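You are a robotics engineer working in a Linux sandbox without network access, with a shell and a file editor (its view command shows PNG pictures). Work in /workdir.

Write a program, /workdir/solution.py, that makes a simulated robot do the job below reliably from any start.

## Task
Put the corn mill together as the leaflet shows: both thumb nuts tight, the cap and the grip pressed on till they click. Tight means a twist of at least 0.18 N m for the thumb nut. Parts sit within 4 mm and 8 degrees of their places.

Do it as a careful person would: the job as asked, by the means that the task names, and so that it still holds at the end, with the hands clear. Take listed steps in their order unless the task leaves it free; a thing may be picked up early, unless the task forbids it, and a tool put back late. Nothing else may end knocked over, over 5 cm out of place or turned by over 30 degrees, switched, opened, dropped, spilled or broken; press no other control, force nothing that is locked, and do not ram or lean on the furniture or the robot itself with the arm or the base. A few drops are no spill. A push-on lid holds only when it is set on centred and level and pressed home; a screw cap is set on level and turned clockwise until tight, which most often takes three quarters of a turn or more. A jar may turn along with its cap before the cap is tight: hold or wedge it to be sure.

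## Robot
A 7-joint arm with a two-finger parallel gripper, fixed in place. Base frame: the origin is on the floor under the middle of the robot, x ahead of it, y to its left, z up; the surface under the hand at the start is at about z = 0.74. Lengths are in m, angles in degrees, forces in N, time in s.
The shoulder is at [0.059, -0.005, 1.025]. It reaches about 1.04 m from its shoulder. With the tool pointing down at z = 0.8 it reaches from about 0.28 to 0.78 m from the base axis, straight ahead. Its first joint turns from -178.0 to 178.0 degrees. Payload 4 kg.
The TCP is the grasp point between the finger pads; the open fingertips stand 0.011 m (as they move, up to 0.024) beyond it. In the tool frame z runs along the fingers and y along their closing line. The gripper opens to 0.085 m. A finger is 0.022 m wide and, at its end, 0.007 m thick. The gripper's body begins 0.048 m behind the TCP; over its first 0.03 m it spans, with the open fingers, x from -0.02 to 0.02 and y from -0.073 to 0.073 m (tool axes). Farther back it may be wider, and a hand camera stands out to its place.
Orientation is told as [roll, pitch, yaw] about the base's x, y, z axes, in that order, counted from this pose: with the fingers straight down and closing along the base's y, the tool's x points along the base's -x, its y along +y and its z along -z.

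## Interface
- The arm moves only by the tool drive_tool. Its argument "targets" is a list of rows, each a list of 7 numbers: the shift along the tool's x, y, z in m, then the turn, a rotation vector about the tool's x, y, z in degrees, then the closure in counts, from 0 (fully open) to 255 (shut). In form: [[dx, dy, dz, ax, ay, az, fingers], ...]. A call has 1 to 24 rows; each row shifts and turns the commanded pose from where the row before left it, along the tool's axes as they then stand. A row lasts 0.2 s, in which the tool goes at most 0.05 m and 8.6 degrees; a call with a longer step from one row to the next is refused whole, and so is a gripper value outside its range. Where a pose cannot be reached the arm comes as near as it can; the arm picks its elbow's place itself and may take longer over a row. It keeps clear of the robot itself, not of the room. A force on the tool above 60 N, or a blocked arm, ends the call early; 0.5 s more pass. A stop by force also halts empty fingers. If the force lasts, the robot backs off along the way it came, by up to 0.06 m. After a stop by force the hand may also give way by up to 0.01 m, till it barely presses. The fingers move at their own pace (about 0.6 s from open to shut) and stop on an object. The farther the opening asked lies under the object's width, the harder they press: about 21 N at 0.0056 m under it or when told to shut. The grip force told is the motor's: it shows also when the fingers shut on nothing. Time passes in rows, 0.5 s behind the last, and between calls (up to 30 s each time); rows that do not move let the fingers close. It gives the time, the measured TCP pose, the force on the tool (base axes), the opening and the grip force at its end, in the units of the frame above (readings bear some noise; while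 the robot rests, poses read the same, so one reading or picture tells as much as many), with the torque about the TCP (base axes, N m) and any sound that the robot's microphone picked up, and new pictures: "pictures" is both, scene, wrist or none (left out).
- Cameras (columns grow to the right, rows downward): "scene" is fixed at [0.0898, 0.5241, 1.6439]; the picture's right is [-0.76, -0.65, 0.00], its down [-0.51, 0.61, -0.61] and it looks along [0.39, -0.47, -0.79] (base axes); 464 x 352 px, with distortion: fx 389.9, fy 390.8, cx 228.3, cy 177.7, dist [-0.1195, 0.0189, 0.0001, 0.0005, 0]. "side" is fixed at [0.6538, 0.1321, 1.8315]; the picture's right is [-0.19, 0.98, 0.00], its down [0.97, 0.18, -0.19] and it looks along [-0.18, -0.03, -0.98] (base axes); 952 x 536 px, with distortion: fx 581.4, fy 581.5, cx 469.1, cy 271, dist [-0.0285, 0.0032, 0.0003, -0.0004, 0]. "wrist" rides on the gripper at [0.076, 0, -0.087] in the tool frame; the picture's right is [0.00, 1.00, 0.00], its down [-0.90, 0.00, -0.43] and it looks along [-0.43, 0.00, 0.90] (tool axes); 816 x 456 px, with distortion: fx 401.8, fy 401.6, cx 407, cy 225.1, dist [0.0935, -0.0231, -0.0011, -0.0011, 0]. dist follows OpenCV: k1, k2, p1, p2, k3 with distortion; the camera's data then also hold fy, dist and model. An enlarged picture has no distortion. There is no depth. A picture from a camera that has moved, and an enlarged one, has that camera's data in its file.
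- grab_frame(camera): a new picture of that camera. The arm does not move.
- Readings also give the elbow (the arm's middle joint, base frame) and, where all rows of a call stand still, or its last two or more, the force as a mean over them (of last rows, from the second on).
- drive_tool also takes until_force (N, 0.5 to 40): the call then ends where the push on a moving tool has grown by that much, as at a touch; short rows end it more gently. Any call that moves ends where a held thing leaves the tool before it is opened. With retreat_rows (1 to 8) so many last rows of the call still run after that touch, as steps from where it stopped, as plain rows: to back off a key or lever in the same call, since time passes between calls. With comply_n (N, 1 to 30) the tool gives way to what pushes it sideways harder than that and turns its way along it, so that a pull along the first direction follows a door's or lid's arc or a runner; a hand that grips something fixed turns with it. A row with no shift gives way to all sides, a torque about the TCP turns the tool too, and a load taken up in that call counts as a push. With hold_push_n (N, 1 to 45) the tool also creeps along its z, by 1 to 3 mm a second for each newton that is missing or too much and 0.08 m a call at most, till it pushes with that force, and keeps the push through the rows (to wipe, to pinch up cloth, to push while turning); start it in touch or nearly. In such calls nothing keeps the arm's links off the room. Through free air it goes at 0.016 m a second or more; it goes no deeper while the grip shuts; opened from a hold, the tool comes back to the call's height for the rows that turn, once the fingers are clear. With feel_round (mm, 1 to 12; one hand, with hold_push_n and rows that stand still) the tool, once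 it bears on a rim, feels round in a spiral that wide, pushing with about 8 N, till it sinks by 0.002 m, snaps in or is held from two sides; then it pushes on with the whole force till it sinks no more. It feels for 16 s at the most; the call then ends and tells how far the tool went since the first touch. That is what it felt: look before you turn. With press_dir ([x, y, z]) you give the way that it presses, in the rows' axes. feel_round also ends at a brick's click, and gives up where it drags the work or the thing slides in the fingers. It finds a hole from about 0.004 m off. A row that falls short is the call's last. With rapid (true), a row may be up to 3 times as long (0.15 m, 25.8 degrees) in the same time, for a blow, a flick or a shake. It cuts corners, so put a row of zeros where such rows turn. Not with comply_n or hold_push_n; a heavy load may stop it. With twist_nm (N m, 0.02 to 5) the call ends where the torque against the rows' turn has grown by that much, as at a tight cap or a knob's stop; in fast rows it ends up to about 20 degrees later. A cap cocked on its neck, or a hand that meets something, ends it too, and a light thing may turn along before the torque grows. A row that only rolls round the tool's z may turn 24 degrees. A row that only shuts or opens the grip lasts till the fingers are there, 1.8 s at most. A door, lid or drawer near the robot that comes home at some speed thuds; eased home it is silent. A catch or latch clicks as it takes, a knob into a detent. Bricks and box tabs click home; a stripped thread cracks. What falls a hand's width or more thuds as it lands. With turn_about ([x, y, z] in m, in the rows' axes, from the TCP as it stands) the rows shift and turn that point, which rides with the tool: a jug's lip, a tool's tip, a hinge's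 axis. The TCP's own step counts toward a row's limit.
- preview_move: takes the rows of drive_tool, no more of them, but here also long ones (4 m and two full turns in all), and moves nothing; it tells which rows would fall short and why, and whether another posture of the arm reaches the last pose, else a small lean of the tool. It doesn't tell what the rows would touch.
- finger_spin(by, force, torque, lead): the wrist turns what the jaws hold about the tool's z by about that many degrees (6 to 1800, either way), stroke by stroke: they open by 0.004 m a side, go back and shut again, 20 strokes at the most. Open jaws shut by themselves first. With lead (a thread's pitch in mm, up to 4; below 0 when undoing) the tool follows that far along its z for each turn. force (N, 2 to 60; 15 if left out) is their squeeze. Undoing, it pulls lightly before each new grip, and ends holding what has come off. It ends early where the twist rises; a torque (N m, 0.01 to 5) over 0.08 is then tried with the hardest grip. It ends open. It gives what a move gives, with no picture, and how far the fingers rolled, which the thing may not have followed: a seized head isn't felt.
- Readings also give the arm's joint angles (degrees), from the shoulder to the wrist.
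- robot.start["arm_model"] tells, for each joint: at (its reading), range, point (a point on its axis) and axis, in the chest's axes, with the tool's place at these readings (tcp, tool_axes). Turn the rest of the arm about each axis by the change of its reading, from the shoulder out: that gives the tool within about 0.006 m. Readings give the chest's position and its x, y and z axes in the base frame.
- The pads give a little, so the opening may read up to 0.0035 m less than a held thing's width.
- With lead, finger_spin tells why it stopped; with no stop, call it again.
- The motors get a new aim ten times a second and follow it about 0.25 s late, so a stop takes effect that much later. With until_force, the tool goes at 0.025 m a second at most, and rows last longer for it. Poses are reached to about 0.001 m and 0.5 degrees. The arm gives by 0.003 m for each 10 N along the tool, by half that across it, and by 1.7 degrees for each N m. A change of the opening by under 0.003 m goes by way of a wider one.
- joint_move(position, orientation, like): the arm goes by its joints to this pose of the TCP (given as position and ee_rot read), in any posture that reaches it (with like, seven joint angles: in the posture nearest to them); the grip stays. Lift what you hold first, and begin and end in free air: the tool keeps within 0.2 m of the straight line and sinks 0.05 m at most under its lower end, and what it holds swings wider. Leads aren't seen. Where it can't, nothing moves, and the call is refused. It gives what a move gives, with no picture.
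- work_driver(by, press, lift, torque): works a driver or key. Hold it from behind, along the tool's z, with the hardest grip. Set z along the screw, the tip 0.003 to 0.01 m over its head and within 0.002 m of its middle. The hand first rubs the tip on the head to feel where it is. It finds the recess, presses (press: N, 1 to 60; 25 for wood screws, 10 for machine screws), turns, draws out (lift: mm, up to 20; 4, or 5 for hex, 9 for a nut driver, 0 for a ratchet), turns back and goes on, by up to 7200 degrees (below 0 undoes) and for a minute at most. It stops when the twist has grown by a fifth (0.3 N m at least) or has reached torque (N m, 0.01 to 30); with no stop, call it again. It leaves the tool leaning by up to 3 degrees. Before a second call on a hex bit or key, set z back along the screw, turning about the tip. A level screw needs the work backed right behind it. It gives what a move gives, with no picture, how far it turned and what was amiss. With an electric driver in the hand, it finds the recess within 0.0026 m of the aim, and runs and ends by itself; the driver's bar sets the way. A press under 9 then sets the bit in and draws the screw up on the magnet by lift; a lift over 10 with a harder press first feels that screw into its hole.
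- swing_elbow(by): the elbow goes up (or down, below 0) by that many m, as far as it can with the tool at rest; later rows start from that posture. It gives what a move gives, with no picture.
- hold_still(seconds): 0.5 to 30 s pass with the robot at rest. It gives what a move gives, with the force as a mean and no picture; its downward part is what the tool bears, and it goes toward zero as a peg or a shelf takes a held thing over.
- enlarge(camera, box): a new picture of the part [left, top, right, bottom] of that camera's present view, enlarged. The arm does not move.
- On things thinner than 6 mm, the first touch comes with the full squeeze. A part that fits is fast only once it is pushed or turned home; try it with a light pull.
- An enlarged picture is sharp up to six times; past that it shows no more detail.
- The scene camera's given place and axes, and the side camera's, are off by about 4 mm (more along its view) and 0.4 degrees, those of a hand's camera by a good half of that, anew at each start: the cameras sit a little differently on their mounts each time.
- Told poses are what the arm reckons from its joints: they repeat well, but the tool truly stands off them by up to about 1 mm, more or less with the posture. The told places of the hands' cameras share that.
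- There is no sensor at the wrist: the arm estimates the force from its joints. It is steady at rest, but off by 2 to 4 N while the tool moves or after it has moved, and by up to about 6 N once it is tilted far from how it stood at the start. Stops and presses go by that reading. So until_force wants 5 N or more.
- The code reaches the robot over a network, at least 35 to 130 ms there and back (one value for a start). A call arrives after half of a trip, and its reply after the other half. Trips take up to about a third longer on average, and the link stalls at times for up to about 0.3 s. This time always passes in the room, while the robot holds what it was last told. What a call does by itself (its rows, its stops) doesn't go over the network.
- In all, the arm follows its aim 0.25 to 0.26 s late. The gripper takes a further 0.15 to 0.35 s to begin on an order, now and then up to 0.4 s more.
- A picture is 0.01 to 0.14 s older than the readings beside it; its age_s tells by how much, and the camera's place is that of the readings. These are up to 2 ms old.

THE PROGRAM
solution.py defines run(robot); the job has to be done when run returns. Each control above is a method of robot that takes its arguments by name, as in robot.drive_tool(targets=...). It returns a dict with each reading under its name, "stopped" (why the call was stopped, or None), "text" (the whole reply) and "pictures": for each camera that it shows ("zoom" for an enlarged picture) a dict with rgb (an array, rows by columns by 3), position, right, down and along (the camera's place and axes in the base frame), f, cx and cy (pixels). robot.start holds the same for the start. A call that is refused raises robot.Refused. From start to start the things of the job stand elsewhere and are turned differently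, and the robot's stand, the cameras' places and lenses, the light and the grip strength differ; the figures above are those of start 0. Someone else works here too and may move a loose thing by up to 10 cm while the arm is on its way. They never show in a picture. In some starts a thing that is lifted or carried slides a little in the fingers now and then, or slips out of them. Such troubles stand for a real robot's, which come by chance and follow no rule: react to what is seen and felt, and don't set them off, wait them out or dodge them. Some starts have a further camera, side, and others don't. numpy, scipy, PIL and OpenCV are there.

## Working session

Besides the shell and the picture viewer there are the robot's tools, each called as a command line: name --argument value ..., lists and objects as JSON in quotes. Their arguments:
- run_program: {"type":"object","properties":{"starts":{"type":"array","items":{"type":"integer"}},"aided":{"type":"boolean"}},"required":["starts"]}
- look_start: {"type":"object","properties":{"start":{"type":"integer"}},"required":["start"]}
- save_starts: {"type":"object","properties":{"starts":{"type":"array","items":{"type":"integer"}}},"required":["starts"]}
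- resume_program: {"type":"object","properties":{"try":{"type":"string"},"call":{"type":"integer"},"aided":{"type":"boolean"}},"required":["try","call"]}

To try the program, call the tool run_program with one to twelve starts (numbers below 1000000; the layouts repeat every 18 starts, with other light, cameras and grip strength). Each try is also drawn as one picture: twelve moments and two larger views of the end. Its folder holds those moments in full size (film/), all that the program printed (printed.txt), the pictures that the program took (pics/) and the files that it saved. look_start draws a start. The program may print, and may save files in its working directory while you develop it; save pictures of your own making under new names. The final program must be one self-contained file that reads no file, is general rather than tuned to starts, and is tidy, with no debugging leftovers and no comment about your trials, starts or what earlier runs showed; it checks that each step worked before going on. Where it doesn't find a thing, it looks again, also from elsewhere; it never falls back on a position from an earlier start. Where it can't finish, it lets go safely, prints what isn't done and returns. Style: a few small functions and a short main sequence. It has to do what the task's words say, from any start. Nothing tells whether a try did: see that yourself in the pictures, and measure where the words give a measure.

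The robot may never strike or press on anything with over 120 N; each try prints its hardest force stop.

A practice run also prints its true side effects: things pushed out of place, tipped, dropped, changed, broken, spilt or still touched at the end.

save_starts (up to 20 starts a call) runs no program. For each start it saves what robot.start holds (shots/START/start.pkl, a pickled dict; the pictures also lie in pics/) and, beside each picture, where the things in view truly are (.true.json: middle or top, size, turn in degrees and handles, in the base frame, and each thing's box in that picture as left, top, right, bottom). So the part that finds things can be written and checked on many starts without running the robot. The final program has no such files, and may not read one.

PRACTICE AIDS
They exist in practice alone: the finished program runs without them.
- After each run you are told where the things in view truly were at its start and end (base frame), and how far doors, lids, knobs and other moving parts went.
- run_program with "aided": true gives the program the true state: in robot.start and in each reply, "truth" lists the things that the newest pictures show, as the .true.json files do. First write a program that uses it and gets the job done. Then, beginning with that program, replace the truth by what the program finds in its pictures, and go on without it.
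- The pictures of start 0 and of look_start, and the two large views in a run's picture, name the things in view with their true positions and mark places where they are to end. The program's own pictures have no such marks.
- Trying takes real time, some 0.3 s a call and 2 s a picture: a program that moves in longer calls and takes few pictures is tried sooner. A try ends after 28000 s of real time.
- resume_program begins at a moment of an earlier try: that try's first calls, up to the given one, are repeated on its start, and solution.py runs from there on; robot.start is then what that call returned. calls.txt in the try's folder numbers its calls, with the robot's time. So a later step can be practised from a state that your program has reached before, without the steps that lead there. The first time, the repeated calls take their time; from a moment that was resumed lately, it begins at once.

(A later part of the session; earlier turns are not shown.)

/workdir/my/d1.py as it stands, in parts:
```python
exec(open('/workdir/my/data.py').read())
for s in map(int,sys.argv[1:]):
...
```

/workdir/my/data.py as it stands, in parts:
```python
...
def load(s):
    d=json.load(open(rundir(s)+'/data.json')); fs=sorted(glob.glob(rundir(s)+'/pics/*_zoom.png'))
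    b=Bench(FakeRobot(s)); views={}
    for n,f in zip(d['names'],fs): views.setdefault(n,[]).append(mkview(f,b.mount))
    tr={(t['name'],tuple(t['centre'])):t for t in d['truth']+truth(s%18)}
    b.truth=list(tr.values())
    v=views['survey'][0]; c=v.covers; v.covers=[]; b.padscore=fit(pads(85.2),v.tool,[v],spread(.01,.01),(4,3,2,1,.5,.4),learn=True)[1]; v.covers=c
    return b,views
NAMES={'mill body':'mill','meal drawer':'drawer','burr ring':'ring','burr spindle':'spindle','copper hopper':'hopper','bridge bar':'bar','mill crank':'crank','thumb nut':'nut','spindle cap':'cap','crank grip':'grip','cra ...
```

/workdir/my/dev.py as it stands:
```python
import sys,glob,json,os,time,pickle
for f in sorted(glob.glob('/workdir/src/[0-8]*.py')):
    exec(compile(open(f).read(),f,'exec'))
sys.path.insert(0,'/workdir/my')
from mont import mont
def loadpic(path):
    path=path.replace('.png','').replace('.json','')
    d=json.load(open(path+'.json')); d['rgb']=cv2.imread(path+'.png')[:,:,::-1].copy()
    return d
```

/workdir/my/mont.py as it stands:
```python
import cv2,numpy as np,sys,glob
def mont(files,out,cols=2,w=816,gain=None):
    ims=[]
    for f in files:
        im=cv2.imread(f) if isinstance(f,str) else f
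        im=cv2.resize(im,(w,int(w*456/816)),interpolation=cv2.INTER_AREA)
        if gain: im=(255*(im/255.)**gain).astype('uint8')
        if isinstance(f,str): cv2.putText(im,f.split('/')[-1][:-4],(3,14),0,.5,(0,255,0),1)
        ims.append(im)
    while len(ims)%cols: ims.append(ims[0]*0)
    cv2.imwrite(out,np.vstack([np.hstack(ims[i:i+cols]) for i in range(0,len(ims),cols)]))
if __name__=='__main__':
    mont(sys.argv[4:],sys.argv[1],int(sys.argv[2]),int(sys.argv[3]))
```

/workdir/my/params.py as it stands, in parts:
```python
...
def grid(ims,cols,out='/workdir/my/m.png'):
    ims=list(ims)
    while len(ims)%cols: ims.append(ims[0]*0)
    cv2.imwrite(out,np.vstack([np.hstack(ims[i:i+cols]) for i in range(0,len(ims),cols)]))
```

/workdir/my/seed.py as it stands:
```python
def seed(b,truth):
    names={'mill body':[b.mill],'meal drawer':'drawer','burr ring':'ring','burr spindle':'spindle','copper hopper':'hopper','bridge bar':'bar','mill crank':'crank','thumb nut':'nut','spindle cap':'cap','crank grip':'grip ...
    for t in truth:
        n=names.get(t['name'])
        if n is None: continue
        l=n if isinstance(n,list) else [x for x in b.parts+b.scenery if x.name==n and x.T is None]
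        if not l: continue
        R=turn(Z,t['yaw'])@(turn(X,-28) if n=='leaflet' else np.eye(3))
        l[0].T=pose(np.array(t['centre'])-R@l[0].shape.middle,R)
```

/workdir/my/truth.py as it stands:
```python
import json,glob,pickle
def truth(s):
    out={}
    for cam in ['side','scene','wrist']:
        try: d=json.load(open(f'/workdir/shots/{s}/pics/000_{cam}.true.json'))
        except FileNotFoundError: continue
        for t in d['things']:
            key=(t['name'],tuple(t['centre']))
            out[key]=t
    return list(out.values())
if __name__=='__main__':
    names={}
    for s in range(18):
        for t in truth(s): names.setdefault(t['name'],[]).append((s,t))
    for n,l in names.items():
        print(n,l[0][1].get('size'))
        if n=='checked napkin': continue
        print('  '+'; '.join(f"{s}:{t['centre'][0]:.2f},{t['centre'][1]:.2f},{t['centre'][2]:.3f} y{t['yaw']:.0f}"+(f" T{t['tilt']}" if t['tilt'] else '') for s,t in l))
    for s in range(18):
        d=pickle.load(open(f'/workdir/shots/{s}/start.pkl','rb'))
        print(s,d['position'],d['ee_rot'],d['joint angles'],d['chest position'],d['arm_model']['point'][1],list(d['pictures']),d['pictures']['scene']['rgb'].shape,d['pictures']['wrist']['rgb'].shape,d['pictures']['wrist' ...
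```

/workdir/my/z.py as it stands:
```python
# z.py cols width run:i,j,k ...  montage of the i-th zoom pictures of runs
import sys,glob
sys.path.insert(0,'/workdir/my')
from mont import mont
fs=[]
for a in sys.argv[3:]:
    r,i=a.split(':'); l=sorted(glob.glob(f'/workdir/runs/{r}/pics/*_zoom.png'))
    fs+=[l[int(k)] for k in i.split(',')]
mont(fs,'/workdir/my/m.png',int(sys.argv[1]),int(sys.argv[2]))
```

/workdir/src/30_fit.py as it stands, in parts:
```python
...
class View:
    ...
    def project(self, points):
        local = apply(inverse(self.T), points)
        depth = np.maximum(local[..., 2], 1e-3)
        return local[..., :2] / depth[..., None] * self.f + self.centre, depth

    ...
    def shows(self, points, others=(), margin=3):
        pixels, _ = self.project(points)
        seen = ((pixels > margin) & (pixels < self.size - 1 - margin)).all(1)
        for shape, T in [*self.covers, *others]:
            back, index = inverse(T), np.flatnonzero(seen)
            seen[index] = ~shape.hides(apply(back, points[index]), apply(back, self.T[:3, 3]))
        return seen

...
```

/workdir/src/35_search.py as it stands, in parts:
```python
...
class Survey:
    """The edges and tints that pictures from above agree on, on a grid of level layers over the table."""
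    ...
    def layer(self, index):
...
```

```bash
cd /workdir && cat my/params.py | head -120; cat my/exp5.py my/exp6.py; ls runs; du -sh runs; df -h . | tail -1
```

```text
# parametric shapes for measuring
def body_s(p):
    s=[Box(-p['bx'],p['bx'],-p['by'],p['by'],0,p['bz']),Box(-p['px'],p['px'],-p['py'],p['py'],p['pz0'],p['pz1']),
       Box(-p['wx'],-p['ox'],-p['wy'],p['wy2'],p['bz'],p['pz0']),Box(p['ox'],p['wx'],-p['wy'],p['wy2'],p['bz'],p['pz0']),
       Box(-p['ox'],p['ox'],-p['wy'],p['wy2'],p['oz'],p['pz0']),Box(-p['ox'],p['ox'],p['wy2']-12,p['wy2'],p['bz'],p['oz']),
       tube(p['si'],p['so'],p['pz1'],p['sz'])]
    for k in (-1,1):
        s+=[rod(p['pr'],p['pz1'],p['qz'],x=k*p['qx']),rod(p['tr'],p['qz'],p['tz'],x=k*p['qx'])]
    return Shape(s,gap=2.5)
body_p=dict(bx=85,by=75,bz=12,px=83,py=67,pz0=72,pz1=80,wx=72,wy=55,wy2=55,ox=29,oz=54,si=29,so=36,sz=90,pr=8,qz=151,qx=70,tr=3.5,tz=171)
def draw(view,shape,T,others=(),im=None,col=(0,255,0),up=1):
    im=cv2.resize(view.rgb[:,:,::-1],None,fx=up,fy=up,interpolation=cv2.INTER_CUBIC) if im is None else im
    m=Matches(view,shape,T,.5*MM,others)
    if len(m.rows):
        q=m.pull(T,.5*MM)[2]
        for p,g in zip((m.pixels+.5)*up-.5,q):
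            cv2.circle(im,tuple((p*16).round().astype(int).tolist()),14,col if g>.3 else (255,0,255),-1,cv2.LINE_AA,4)
    return im
def measure(make,p,T,views,keys,loose,reaches=(3,2,1.5,1,1,.7,.5,.4,.4),pervw=0.3,others=(),ps=3,learn=False):
    p=dict(p); p0=dict(p); offs=[np.zeros(3) for v in views]; base=[v.told.copy() for v in views]
    mx=np.zeros(6); m0=views[0].mount.T.copy()
    for reach in reaches:
        sh=make(p); T,sc=fit(sh,T,views,loose,(reach,),others)
        def raw(p):
            s=make(p); return np.vstack([q.edges(s.gap) for q in s.solids]+s.marks)
        r0=raw(p); D=[]
        for k in keys:
            for e in (1e-4,-1e-4):
                r1=raw({**p,k:p[k]+e})
                if r1.shape==r0.shape: D.append((r1[:,:3]-r0[:,:3])/e/MM); break
            else: D.append(r0[:,:3]*0)
        D=np.array(D); idx={r.tobytes():i for i,r in enumerate(r0)}
        n=len(keys); N=n+12+3*len(views); H=np.diag(np.r_[np.ones(n)/(ps*MM)**2,1/loose**2,np.ones(3*len(views))/(pervw*MM)**2,np.full(6,1e14)])
        if learn: H[-6:,-6:]=views[0].mount.stiff
        g=np.r_[[-(p[k]-p0[k])*MM/(ps*MM)**2 for k in keys],np.zeros(6),-np.concatenate(offs)/(pervw*MM)**2,-H[-6:,-6:]@mx]
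        for vi,v in enumerate(views):
            m=Matches(v,sh,T,reach*MM,others)
            off,sure,_=m.pull(T,reach*MM*.8); pts,ac=m.directions(T)
            ii=[idx[r.tobytes()] for r in m.rows]
            J=np.zeros((len(ii),N)); J[:,:n]=np.einsum('kij,ij->ik',D[:,ii]@T[:3,:3].T,ac); J[:,n:n+3]=ac; J[:,n+3:n+6]=np.cross(pts-apply(T,sh.middle),ac); J[:,n+6+3*vi:n+9+3*vi]=-ac
            J[:,-6:]=np.c_[-ac@v.T[:3,:3],-np.cross(pts-v.T[:3,3],ac)@v.T[:3,:3]]
            w=m.weight*sure/(12*(reach*MM)**2); H+=J.T@(J*w[:,None]); g+=J.T@(w*off)
        x=np.linalg.solve(H,g)
        for k,d in zip(keys,x): p[k]+=d/MM
        mx+=x[-6:]; views[0].mount.T=m0@nudge(mx)
        fr=pose(apply(T,sh.middle)); T=fr@nudge(x[n:n+6])@inverse(fr)@T
        for vi,v in enumerate(views):
            offs[vi]+=x[n+6+3*vi:n+9+3*vi]; v.told=shifted(base[vi],offs[vi])
    sd=np.sqrt(np.diag(np.linalg.inv(H)))/MM
    print('score %.2f'%sc,' '.join(f'{k}={p[k]:.1f}({s:.1f})' for k,s in zip(keys,sd)),'T',T[:3,3].round(4),round(heading(T[:3,0]),1),round(tilt_of(T),1))
    if learn: print('mount',pm(views[0].mount))
    return p,T,np.array(offs)/MM

def pm(m): return (m.T[:3,3]/MM).round(2),np.degrees(rotvec(m.T[:3,:3])).round(2)
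def undist(d):
    if 'dist' not in d: return d
    K=np.array([[d['f'],0,d['cx']],[0,d['fy'],d['cy']],[0,0,1]]); K2=K.copy(); K2[1,1]=d['f']
    d=dict(d); d['rgb']=cv2.undistort(d['rgb'],K,np.array(d['dist']),None,K2); return d
def tipz(w): return 24.1-(57-np.sqrt(57**2-((w-11)/2)**2))
CAM=pose([.076,0,-.087],np.array([[0,1,0],[-.9027,0,-.4303],[-.4303,0,.9027]]).T)
def pads_s(p):
    w=p['w']; t=tipz(w); s=[];m=[]
    for k in (-1,1):
        y=sorted([k*(w/2+p['a']),k*(w/2+p['b'])])
        s.append(Box(-p['x2'],p['x'],*y,t-p['l'],t-p['t']))
        m.append(seam([p['x'],k*(w/2+p['c']),t-p['l']],[p['x'],k*(w/2+p['c']),t-p['t']],X))
    return Shape(s,m,1.0)
pads_p=dict(w=85,a=0,b=7.5,c=1.5,x=11,x2=11,l=37.5,t=2)
def ring_s(p): return Shape([tube(p['ri'],p['ro'],0,p['h'])])
ring_p=dict(ri=19.5,ro=28,h=26)
def spin_s(p): return Shape([Lathe([(0,0),(p['r0'],0),(p['r0'],p['z0']),(p['r1'],p['z1']),(0,p['z1'])]),rod(p['rs'],p['z1'],p['z2']),Box(-p['q'],p['q'],-p['q'],p['q'],p['z2'],p['z3']),rod(p['rp'],p['z3'],p['h'])])
spin_p=dict(r0=17.5,z0=3,r1=9,z1=28,rs=5,z2=98,q=4,z3=115,rp=2.5,h=126)
def hop_s(p): return Shape([Lathe([(p['ni'],0),(p['no'],0),(p['no'],p['z1']),(p['ro'],p['z2']),(p['ro'],p['h']),(p['ri'],p['h']),(p['ri'],p['z3']),(p['ni'],p['z4'])])],gap=2)
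hop_p=dict(ni=29,no=32,z1=16,ro=51,z2=40,h=52,ri=48,z3=41,z4=17)
def drawer_s(p):
    w,t,h=p['w'],p['t'],p['h']
    return Shape([Box(-w,-w+t,p['y0'],p['y1'],0,h),Box(w-t,w,p['y0'],p['y1'],0,h),Box(-w+t,w-t,p['y1']-t,p['y1'],0,h),Box(-w+t,w-t,p['y0'],p['y0']+t,0,h),Box(-w+t,w-t,p['y0']+t,p['y1']-t,0,t),
      Box(-p['fw'],p['fw'],p['yf'],p['y0'],0,p['fh']),Lathe([(0,0),(p['kn'],0),(p['kn'],p['k1']),(p['kr'],p['k2']),(p['kr'],p['k3']),(0,p['k3'])],y=p['yf'],z=p['kz'],R=turn(X,90))],gap=2)
drawer_p=dict(w=28,t=4,h=40,y0=-35,y1=61,yf=-43,fw=28,fh=40,kn=4,k1=5,kr=8,k2=8,k3=18,kz=20)
def bar_s(p): return Shape([Box(-p['l'],p['l'],-p['w'],p['w'],0,p['h'])],[hole(r,x,z,s) for r,x in ((p['r0'],0),(p['r1'],p['x']),(p['r1'],-p['x'])) for z,s in ((p['h'],1),(0,-1))])
bar_p=dict(l=82,w=12,h=10,r0=6.2,r1=3.6,x=68)
def crank_s(p):
    a,q,h=p['a'],p['q'],p['h']
    return Shape([Box(-a,a,-a,-q,0,h),Box(-a,a,q,a,0,h),Box(-a,-q,-q,q,0,h),Box(q,a,-q,q,0,h),Box(a,p['x']-5,-p['w'],p['w'],p['z0'],p['z1']),rod(p['r'],p['d0'],p['d1'],x=p['x']),rod(p['rp'],p['d1'],p['top'],x=p['x'])])
crank_p=dict(a=12,q=4.5,h=14,x=96,w=7,z0=2,z1=10,r=11,d0=0,d1=11,rp=3.5,top=30)
def nut_s(p): return Shape([Lathe([(p['ri'],0),(p['r']-p['c'],0),(p['r'],p['c']),(p['r'],p['h']-p['c']),(p['r']-p['c'],p['h']),(p['ri'],p['h'])])],gap=1)
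nut_p=dict(ri=3.2,r=14,c=1,h=15)
def cap_s(p): return Shape([Lathe([(3,0),(p['r'],0),(p['r'],p['z1']),(p['r2'],p['z2']),(p['r3'],p['h']),(0,p['h']),(0,10),(3,10)])],gap=1)
cap_p=dict(r=11,z1=14,r2=9.5,z2=17,r3=5,h=19)
def grip_s(p): return Shape([Lathe([(4,0),(p['r'],0),(p['r'],p['z1']),(p['R'],p['z2']),(p['R'],p['z3']),(p['r4'],p['z4']),(p['r5'],p['h']),(0,p['h']),(0,20),(4,20)])],gap=1)
grip_p=dict(r=11.5,z1=24,R=15,z2=28,z3=35,r4=12,z4=39.5,r5=6,h=42)
def crop(v,shape,T,im,up,size=(816,456)):
    c=v.project(apply(T,shape.middle))[0]*up; r=shape.radius*v.f/v.project(apply(T,shape.middle))[1]*up*1.05
    k=max(2*r/size[1],.2); M=np.array([[1/k,0,size[0]/2-c[0]/k],[0,1/k,size[1]/2-c[1]/k]])
    return cv2.warpAffine(im,M,size,flags=cv2.INTER_AREA)
def show(v,shape,T,others=(),size=(500,456)):
    c=v.project(apply(T,shape.middle))[0]; r=shape.radius*v.f/v.project(apply(T,shape.middle))[1]*1.0
    k=2*r/size[1]; M=np.array([[1/k,0,size[0]/2-c[0]/k],[0,1/k,size[1]/2-c[1]/k]])
    im=cv2.warpAffine(v.rgb[:,:,::-1].copy(),M,size,flags=cv2.INTER_CUBIC)
    m=Matches(v,shape,T,.5*MM,others)
    if len(m.rows):
        for p,g in zip(m.pixels@M[:,:2].T+M[:,2],m.pull(T,.5*MM)[2]):
            cv2.circle(im,tuple((p*16).round().astype(int).tolist()),16,(0,255,0) if g>.3 else (255,0,255),-1,cv2.LINE_AA,4)
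    return im
def grid(ims,cols,out='/workdir/my/m.png'):
    ims=list(ims)
    while len(ims)%cols: ims.append(ims[0]*0)
    cv2.imwrite(out,np.vstack([np.hstack(ims[i:i+cols]) for i in range(0,len(ims),cols)]))
def roll(arm,deg,dz=0,rate=23,**o):
    n=int(abs(deg)/rate)+1
    return arm.drive([arm.aim@pose([0,0,dz*(i+1)/n],turn(Z,deg*(i+1)/n)) for i in range(n)],**o)
def run(robot):
    st=pickle.load(open('/workdir/shots/12/start.pkl','rb'))
    r=robot.hold_still(seconds=.5); robot.start={**st,**r}
    b=Bench(robot); b.lens=st['pictures']['wrist']; arm=b.arm
    b.mill.T=pose([0.5483,0.1035,0.7398],turn(Z,-144.5))
    arm.counts=int(3*(OPEN-42)); nutp=arm.aim[:3,3].copy(); az=heading(nutp-arm.shoulder)
    def ty(n):
        r=b.robot.grab_frame(camera='side'); print('    ',[(t['centre'],t['yaw'],t['tilt']) for t in r['truth'] if n in t['name'] and t['centre'][2]>.85])
    arm.move(backed(arm.aim,.07),.02)
    c=apply(b.mill.T,np.array([0,0,.183+fingertip(8)*MM]))
    for yaw in (-146-25,-146-25,-146+20,-146+65,-146+65):
        T=pose(c,turn(Z,yaw)@DOWN); arm.counts=int(3*(OPEN-22)); arm.move(backed(T,.04)); arm.move(T,.02); arm.settle(T); arm.fingers(0); log(b,'pinch'); ty('spindle')
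        if yaw==-146+20:
            roll(arm,20); log(b,'rolled'); ty('spindle'); roll(arm,-20); log(b,'rolled'); ty('spindle')
        arm.fingers(22)
    arm.fingers(40); arm.move(backed(arm.aim,.04))
    T=pose(nutp,turn(Z,az+180)@DOWN); arm.move(backed(T,.07)); arm.move(T,.02); arm.settle(T)
    for k in range(2):
        arm.fingers(36); roll(arm,110 if k==0 else 220); arm.fingers(0); log(b,'gripped'); print(roll(arm,-220,-.0006)); log(b,'loosened'); ty('nut')
    for k in range(4):
        s=roll(arm,220,.0006,twist_nm=.15); log(b,'screwed'); ty('nut'); arm.fingers(36)
        if s: break
        roll(arm,-220); arm.fingers(0)
    for tq in (.2,.25,.3,.4,.6,.9,1.4):
        r=arm.take(robot.finger_spin(by=120,force=15,torque=tq,lead=1)); log(b,f'spin {tq}'); print(r['stopped']); arm.resume([arm.aim]); ty('nut')
def run(robot):
    st=pickle.load(open('/workdir/shots/2/start.pkl','rb'))
    r=robot.hold_still(seconds=.5); robot.start={**st,**r}
    b=Bench(robot); arm=b.arm; arm.counts=255
    def go(T,tag,**o):
        print(arm.drive(line(arm.aim,T,.005,2),**o)); log(b,tag); tru(b,'mill body')
    go(shifted(arm.aim,[-.03,0,0]),'x'); go(shifted(arm.aim,[-.05,0,0]),'x'); go(shifted(arm.aim,[0,.025,0]),'y');go(shifted(arm.aim,[0,-.025,0]),'y')
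    go(pose(arm.aim[:3,3],turn(Z,20)@arm.aim[:3,:3]),'turn');go(pose(arm.aim[:3,3],turn(Z,25)@arm.aim[:3,:3]),'turn')
    arm.fingers(85); log(b,'open'); arm.move(backed(arm.aim,.12)); tru(b,'mill body')
002_start16
003_start16
004_start16
005_start9
006_start12
007_start12
008_start12
009_start13
009_start2
010_start18
010_start19
010_start20
010_start21
010_start22
010_start23
010_start24
010_start25
010_start26
011_start27
011_start28
011_start29
011_start30
011_start31
011_start32
011_start33
011_start34
011_start35
012_start12
013_start2
484M	runs
/dev/vda        252G  2.0G   80G   3% /
```

```bash
cd /workdir && rm -f my/m.png && python3 my/z.py 2 816 010_start18:0,1,2,3,4,5 && cat runs/010_start18/data.json | head -c 2500
```

```text
{"names": ["survey", "survey", "survey", "survey", "survey", "mill", "mill", "nut", "nut", "crank", "crank", "grip", "grip", "bar", "bar", "cap", "cap", "nut", "nut", "drawer", "drawer", "hopper", "hopper", "ring", "ring", "spindle", "spindle"], "truth": [{"name": "mill body", "centre": [0.636, 0.107, 0.825], "size": [0.17, 0.15, 0.171], "yaw": -87.0, "tilt": 0, "foot_top_z": [0.74, 0.911]}, {"name": "meal drawer", "centre": [0.467, 0.183, 0.76], "size": [0.056, 0.122, 0.04], "yaw": 64.0, "tilt": 0, "foot_top_z": [0.74, 0.78]}, {"name": "burr ring", "centre": [0.44, 0.31, 0.753], "size": [0.056, 0.056, 0.026], "yaw": -177.0, "tilt": 0, "foot_top_z": [0.74, 0.766]}, {"name": "burr spindle", "centre": [0.571, 0.467, 0.815], "size": [0.035, 0.035, 0.126], "yaw": 133.0, "tilt": 0, "foot_top_z": [0.752, 0.878]}, {"name": "copper hopper", "centre": [0.623, 0.334, 0.778], "size": [0.102, 0.102, 0.052], "yaw": -174.0, "tilt": 0, "foot_top_z": [0.752, 0.804]}, {"name": "bridge bar", "centre": [0.705, -0.16, 0.757], "size": [0.164, 0.024, 0.01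], "yaw": -90.0, "tilt": 0, "foot_top_z": [0.752, 0.762]}, {"name": "mill crank", "centre": [0.595, -0.202, 0.767], "size": [0.119, 0.024, 0.03], "yaw": 149.0, "tilt": 0, "foot_top_z": [0.752, 0.782]}, {"name": "thumb nut", "centre": [0.54, -0.025, 0.75], "size": [0.028, 0.028, 0.015], "yaw": 114.0, "tilt": 32, "foot_top_z": [0.734, 0.766]}, {"name": "thumb nut", "centre": [0.471, -0.203, 0.747], "size": [0.028, 0.028, 0.015], "yaw": -70.0, "tilt": 0, "foot_top_z": [0.74, 0.755]}, {"name": "spindle cap", "centre": [0.722, -0.051, 0.761], "size": [0.022, 0.022, 0.019], "yaw": 91.0, "tilt": 0, "foot_top_z": [0.752, 0.771]}, {"name": "crank grip", "centre": [0.386, -0.117, 0.754], "size": [0.03, 0.03, 0.042], "yaw": -72.0, "tilt": 84, "foot_top_z": [0.731, 0.777]}, {"name": "hopper board", "centre": [0.615, 0.35, 0.746], "size": [0.25, 0.25, 0.012], "yaw": -90.0, "tilt": 0, "foot_top_z": [0.74, 0.752]}]}
```

View /workdir/my/m.png

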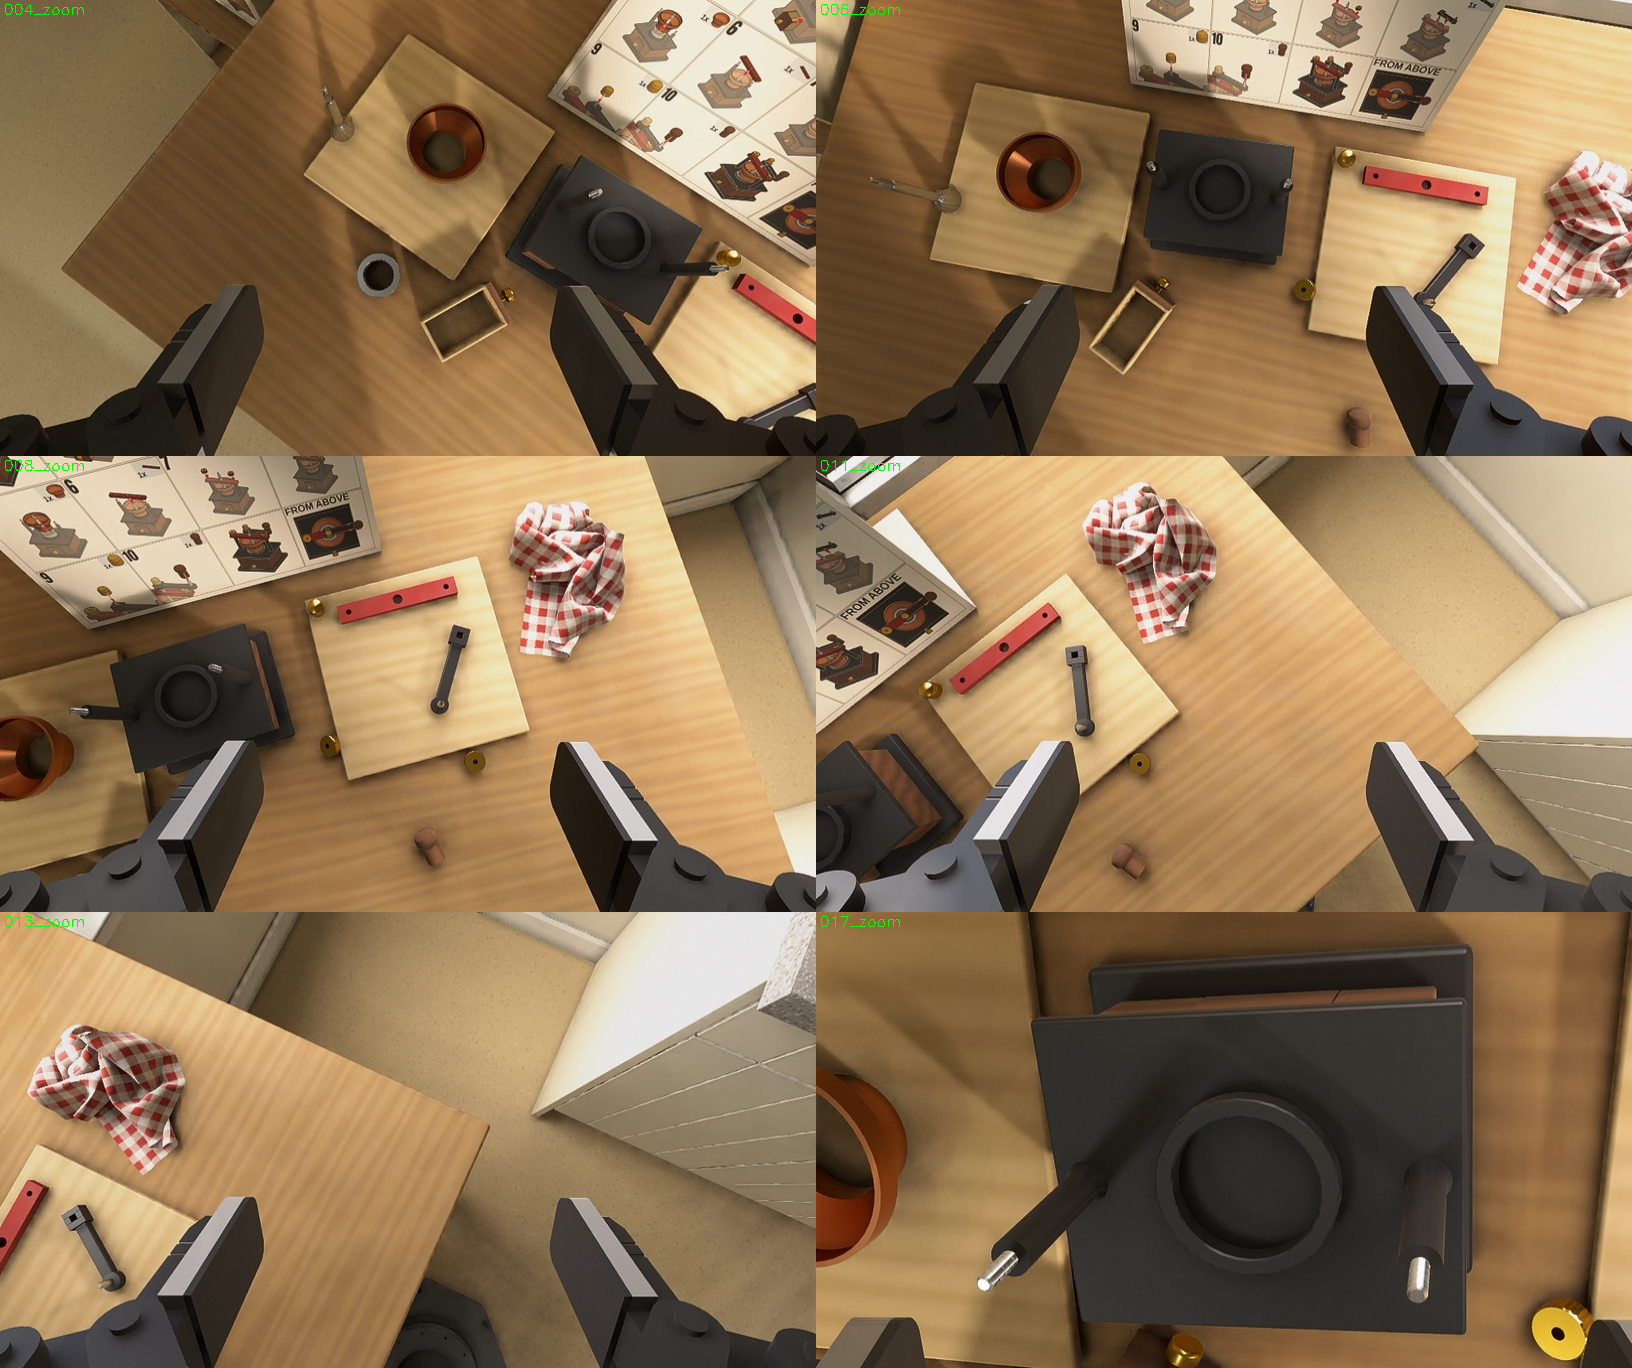

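```bash
cd /workdir && cat > my/t7.py <<'E'
exec(open('/workdir/my/data.py').read())
for s in range(18):
    tr=truth(s); nap=[t for t in tr if 'napkin' in t['name']]; mill=[t for t in tr if t['name']=='mill body'][0]
    parts=[t for t in tr if NAMES.get(t['name']) not in (None,'mill','board','leaflet')]
    d=[np.linalg.norm(np.subtract(t['centre'],mill['centre'])[:2]) for t in parts]
    print(s,len(parts),'maxd %.2f'%max(d),[(n['centre'],n['size'],n.get('yaw')) for n in nap], ['%.2f'%min(np.linalg.norm(np.subtract(t['centre'],n['centre'])[:2]) for t in parts) for n in nap],[t['name'] for t in tr if t['name'] not in NAMES and 'napkin' not in t['name']])
E
python3 my/t7.py
```

```text
Traceback (most recent call last):
  File "/workdir/my/t7.py", line 6, in <module>
    print(s,len(parts),'maxd %.2f'%max(d),[(n['centre'],n['size'],n.get('yaw')) for n in nap], ['%.2f'%min(np.linalg.norm(np.subtract(t['centre'],n['centre'])[:2]) for t in parts) for n in nap],[t['name'] for t in tr if t['name'] not in NAMES and 'napkin' not in t['name']])
                                                        ~^^^^^^^^
KeyError: 'size'
```

```bash
cd /workdir && cat > my/t8.py <<'E'
exec(open('/workdir/my/data.py').read())
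ims=[]
for s in map(int,sys.argv[1:]):
    b,views=load(s); sv=Survey(views['survey'])
    L=sv.layer(4)[:,sv.RIM:-sv.RIM].reshape(15,*sv.SIZE).astype(np.float32)/5
    red=L[9+list(TINTS).index('red')]; e=L[8]
    im=np.dstack([L[9+1],e,red]); im2=np.dstack([cv2.blur(L[10],(13,13)),cv2.blur(e,(13,13)),cv2.blur(red,(13,13))*2])
    ims+=[np.uint8(np.clip(x[::-1,::-1]*255,0,255)) for x in (im,im2)]
grid(ims,4)
E
rm -f my/m.png; python3 my/t8.py 18 21 24 26 28 33
```

```text
(no output)
```

View /workdir/my/m.png

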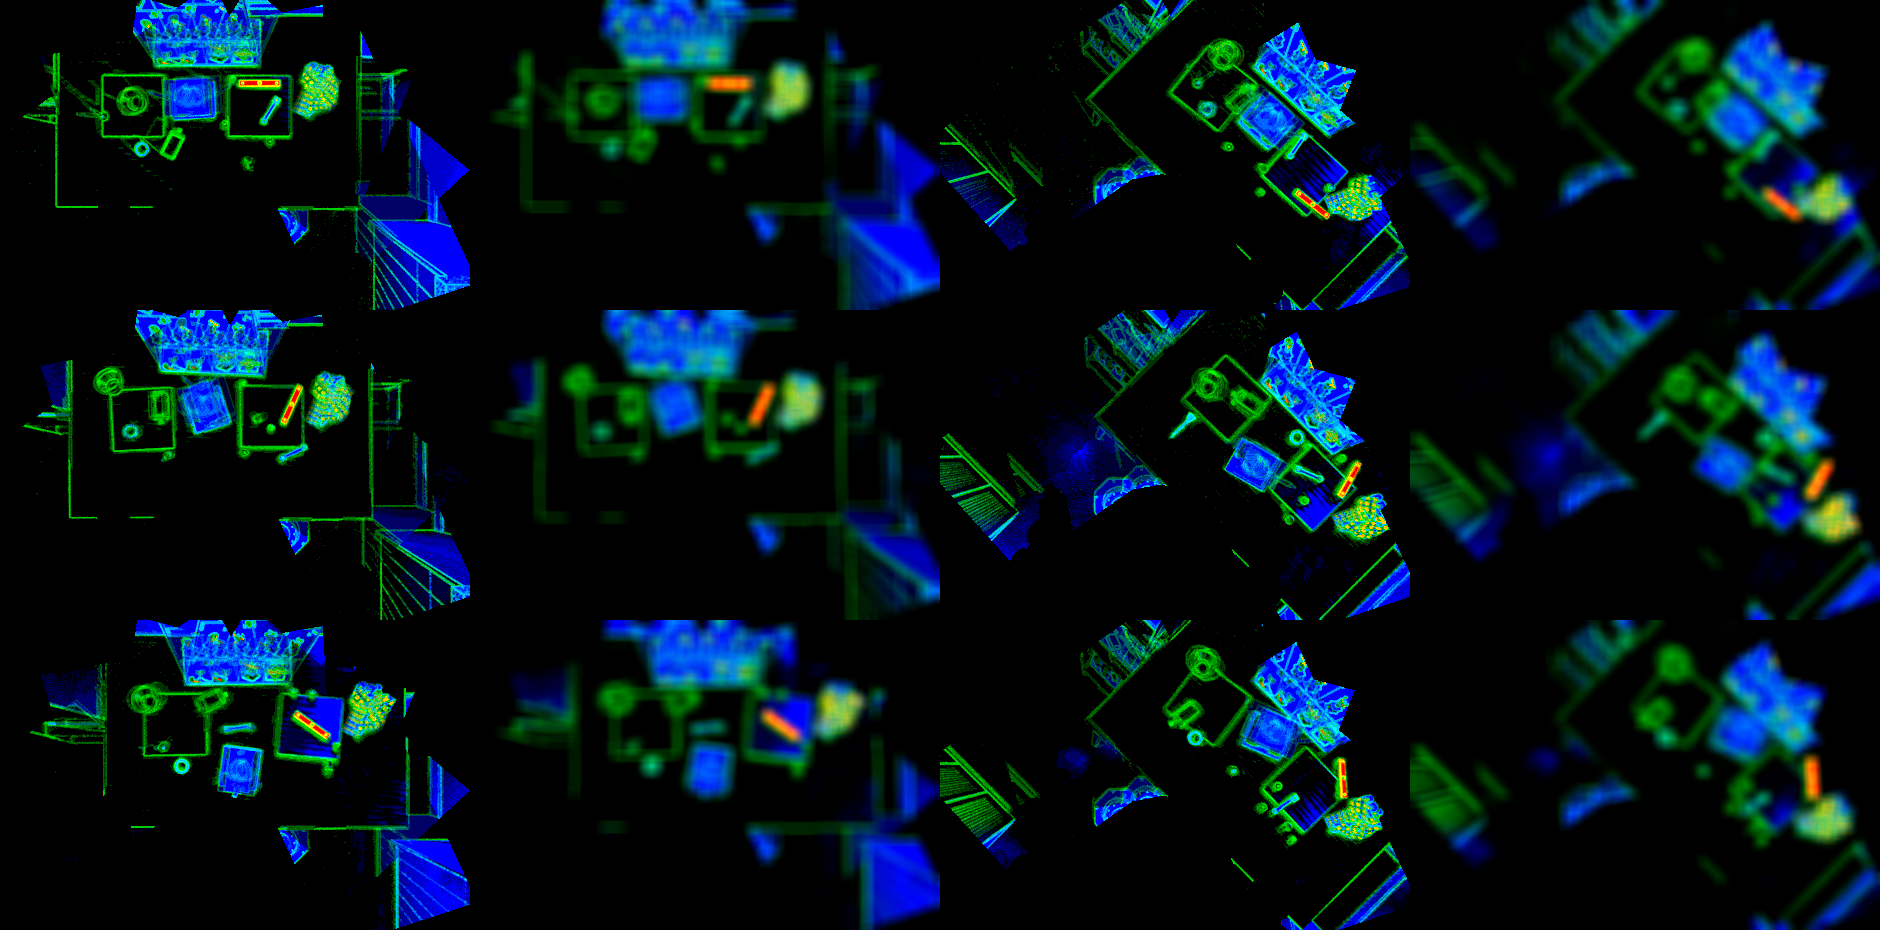

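```bash
cd /workdir && cat > my/t7.py <<'E'
exec(open('/workdir/my/data.py').read())
for s in range(18):
    tr=truth(s); nap=[t for t in tr if 'napkin' in t['name']]; mill=[t for t in tr if t['name']=='mill body'][0]
    parts=[t for t in tr if NAMES.get(t['name']) not in (None,'mill','board','leaflet')]
    d=[np.linalg.norm(np.subtract(t['centre'],mill['centre'])[:2]) for t in parts]
    if s==0: print(nap)
    print(s,len(parts),'mill',mill['centre'][:2],mill['yaw'],'maxd %.2f'%max(d),[t['name'] for t in tr if t['name'] not in NAMES and 'napkin' not in t['name']])
E
python3 my/t7.py
```

```text
[{'name': 'checked napkin', 'centre': [0.69, -0.402, 0.758], 'corners': [[0.608, -0.445, 0.741], [0.769, -0.45, 0.758], [0.796, -0.374, 0.743], [0.596, -0.306, 0.741]], 'top_z': 0.817, 'own_corners': [[0.743, -0.369, 0.741], [0.776, -0.425, 0.763], [0.693, -0.465, 0.741], [0.596, -0.306, 0.741]], 'lies_open': 0.24, 'box': [211, 225, 369, 396]}]
0 10 mill [0.636, 0.107] -87.0 maxd 0.37 []
1 10 mill [0.661, 0.137] -32.0 maxd 0.39 []
2 10 mill [0.67, 0.01] 81.0 maxd 0.42 []
3 10 mill [0.551, -0.426] -133.0 maxd 0.38 []
4 10 mill [0.657, 0.06] -80.0 maxd 0.41 []
5 10 mill [0.68, 0.088] -95.0 maxd 0.44 []
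6 10 mill [0.643, 0.055] 17.0 maxd 0.39 []
7 10 mill [0.655, -0.194] -91.0 maxd 0.39 []
8 10 mill [0.418, -0.371] -120.0 maxd 0.40 []
9 10 mill [0.61, -0.019] -90.0 maxd 0.45 []
10 10 mill [0.443, -0.083] 173.0 maxd 0.45 []
11 10 mill [0.614, 0.021] -88.0 maxd 0.37 []
12 10 mill [0.548, 0.101] -145.0 maxd 0.43 []
13 10 mill [0.649, 0.111] 100.0 maxd 0.38 []
14 10 mill [0.692, 0.024] -88.0 maxd 0.39 []
15 10 mill [0.577, -0.435] -113.0 maxd 0.43 []
16 10 mill [0.625, -0.025] -92.0 maxd 0.41 []
17 10 mill [0.646, 0.075] -87.0 maxd 0.40 []
```

```bash
cd /workdir && cat > my/t9.py <<'E'
exec(open('/workdir/my/data.py').read())
name=sys.argv[1]; R=int(sys.argv[2]); ims=[]
for s in range(18,36):
    b,views=load(s)
    for t in b.truth:
        if NAMES.get(t['name'])!=name: continue
        c=np.array(t['centre']); vs=sorted(views['survey'],key=lambda v:(not v.shows(c[None],margin=15)[0],np.linalg.norm(v.project(c)[0]-v.centre)))[:2]
        for v in vs:
            p=v.project(c)[0]; k=130/2/R
            im=cv2.warpAffine(v.rgb[:,:,::-1].copy(),np.array([[k*1.5,0,97-k*1.5*p[0]],[0,k*1.5,97-k*1.5*p[1]]]),(195,195),flags=cv2.INTER_CUBIC)
            cv2.putText(im,str(s)+('' if v.shows(c[None])[0] else ' hid'),(2,12),0,.45,(0,255,0)); ims.append(im)
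grid(ims[:64],8)
E
rm -f my/m.png; python3 my/t9.py spindle 65
```

```text
(no output)
```

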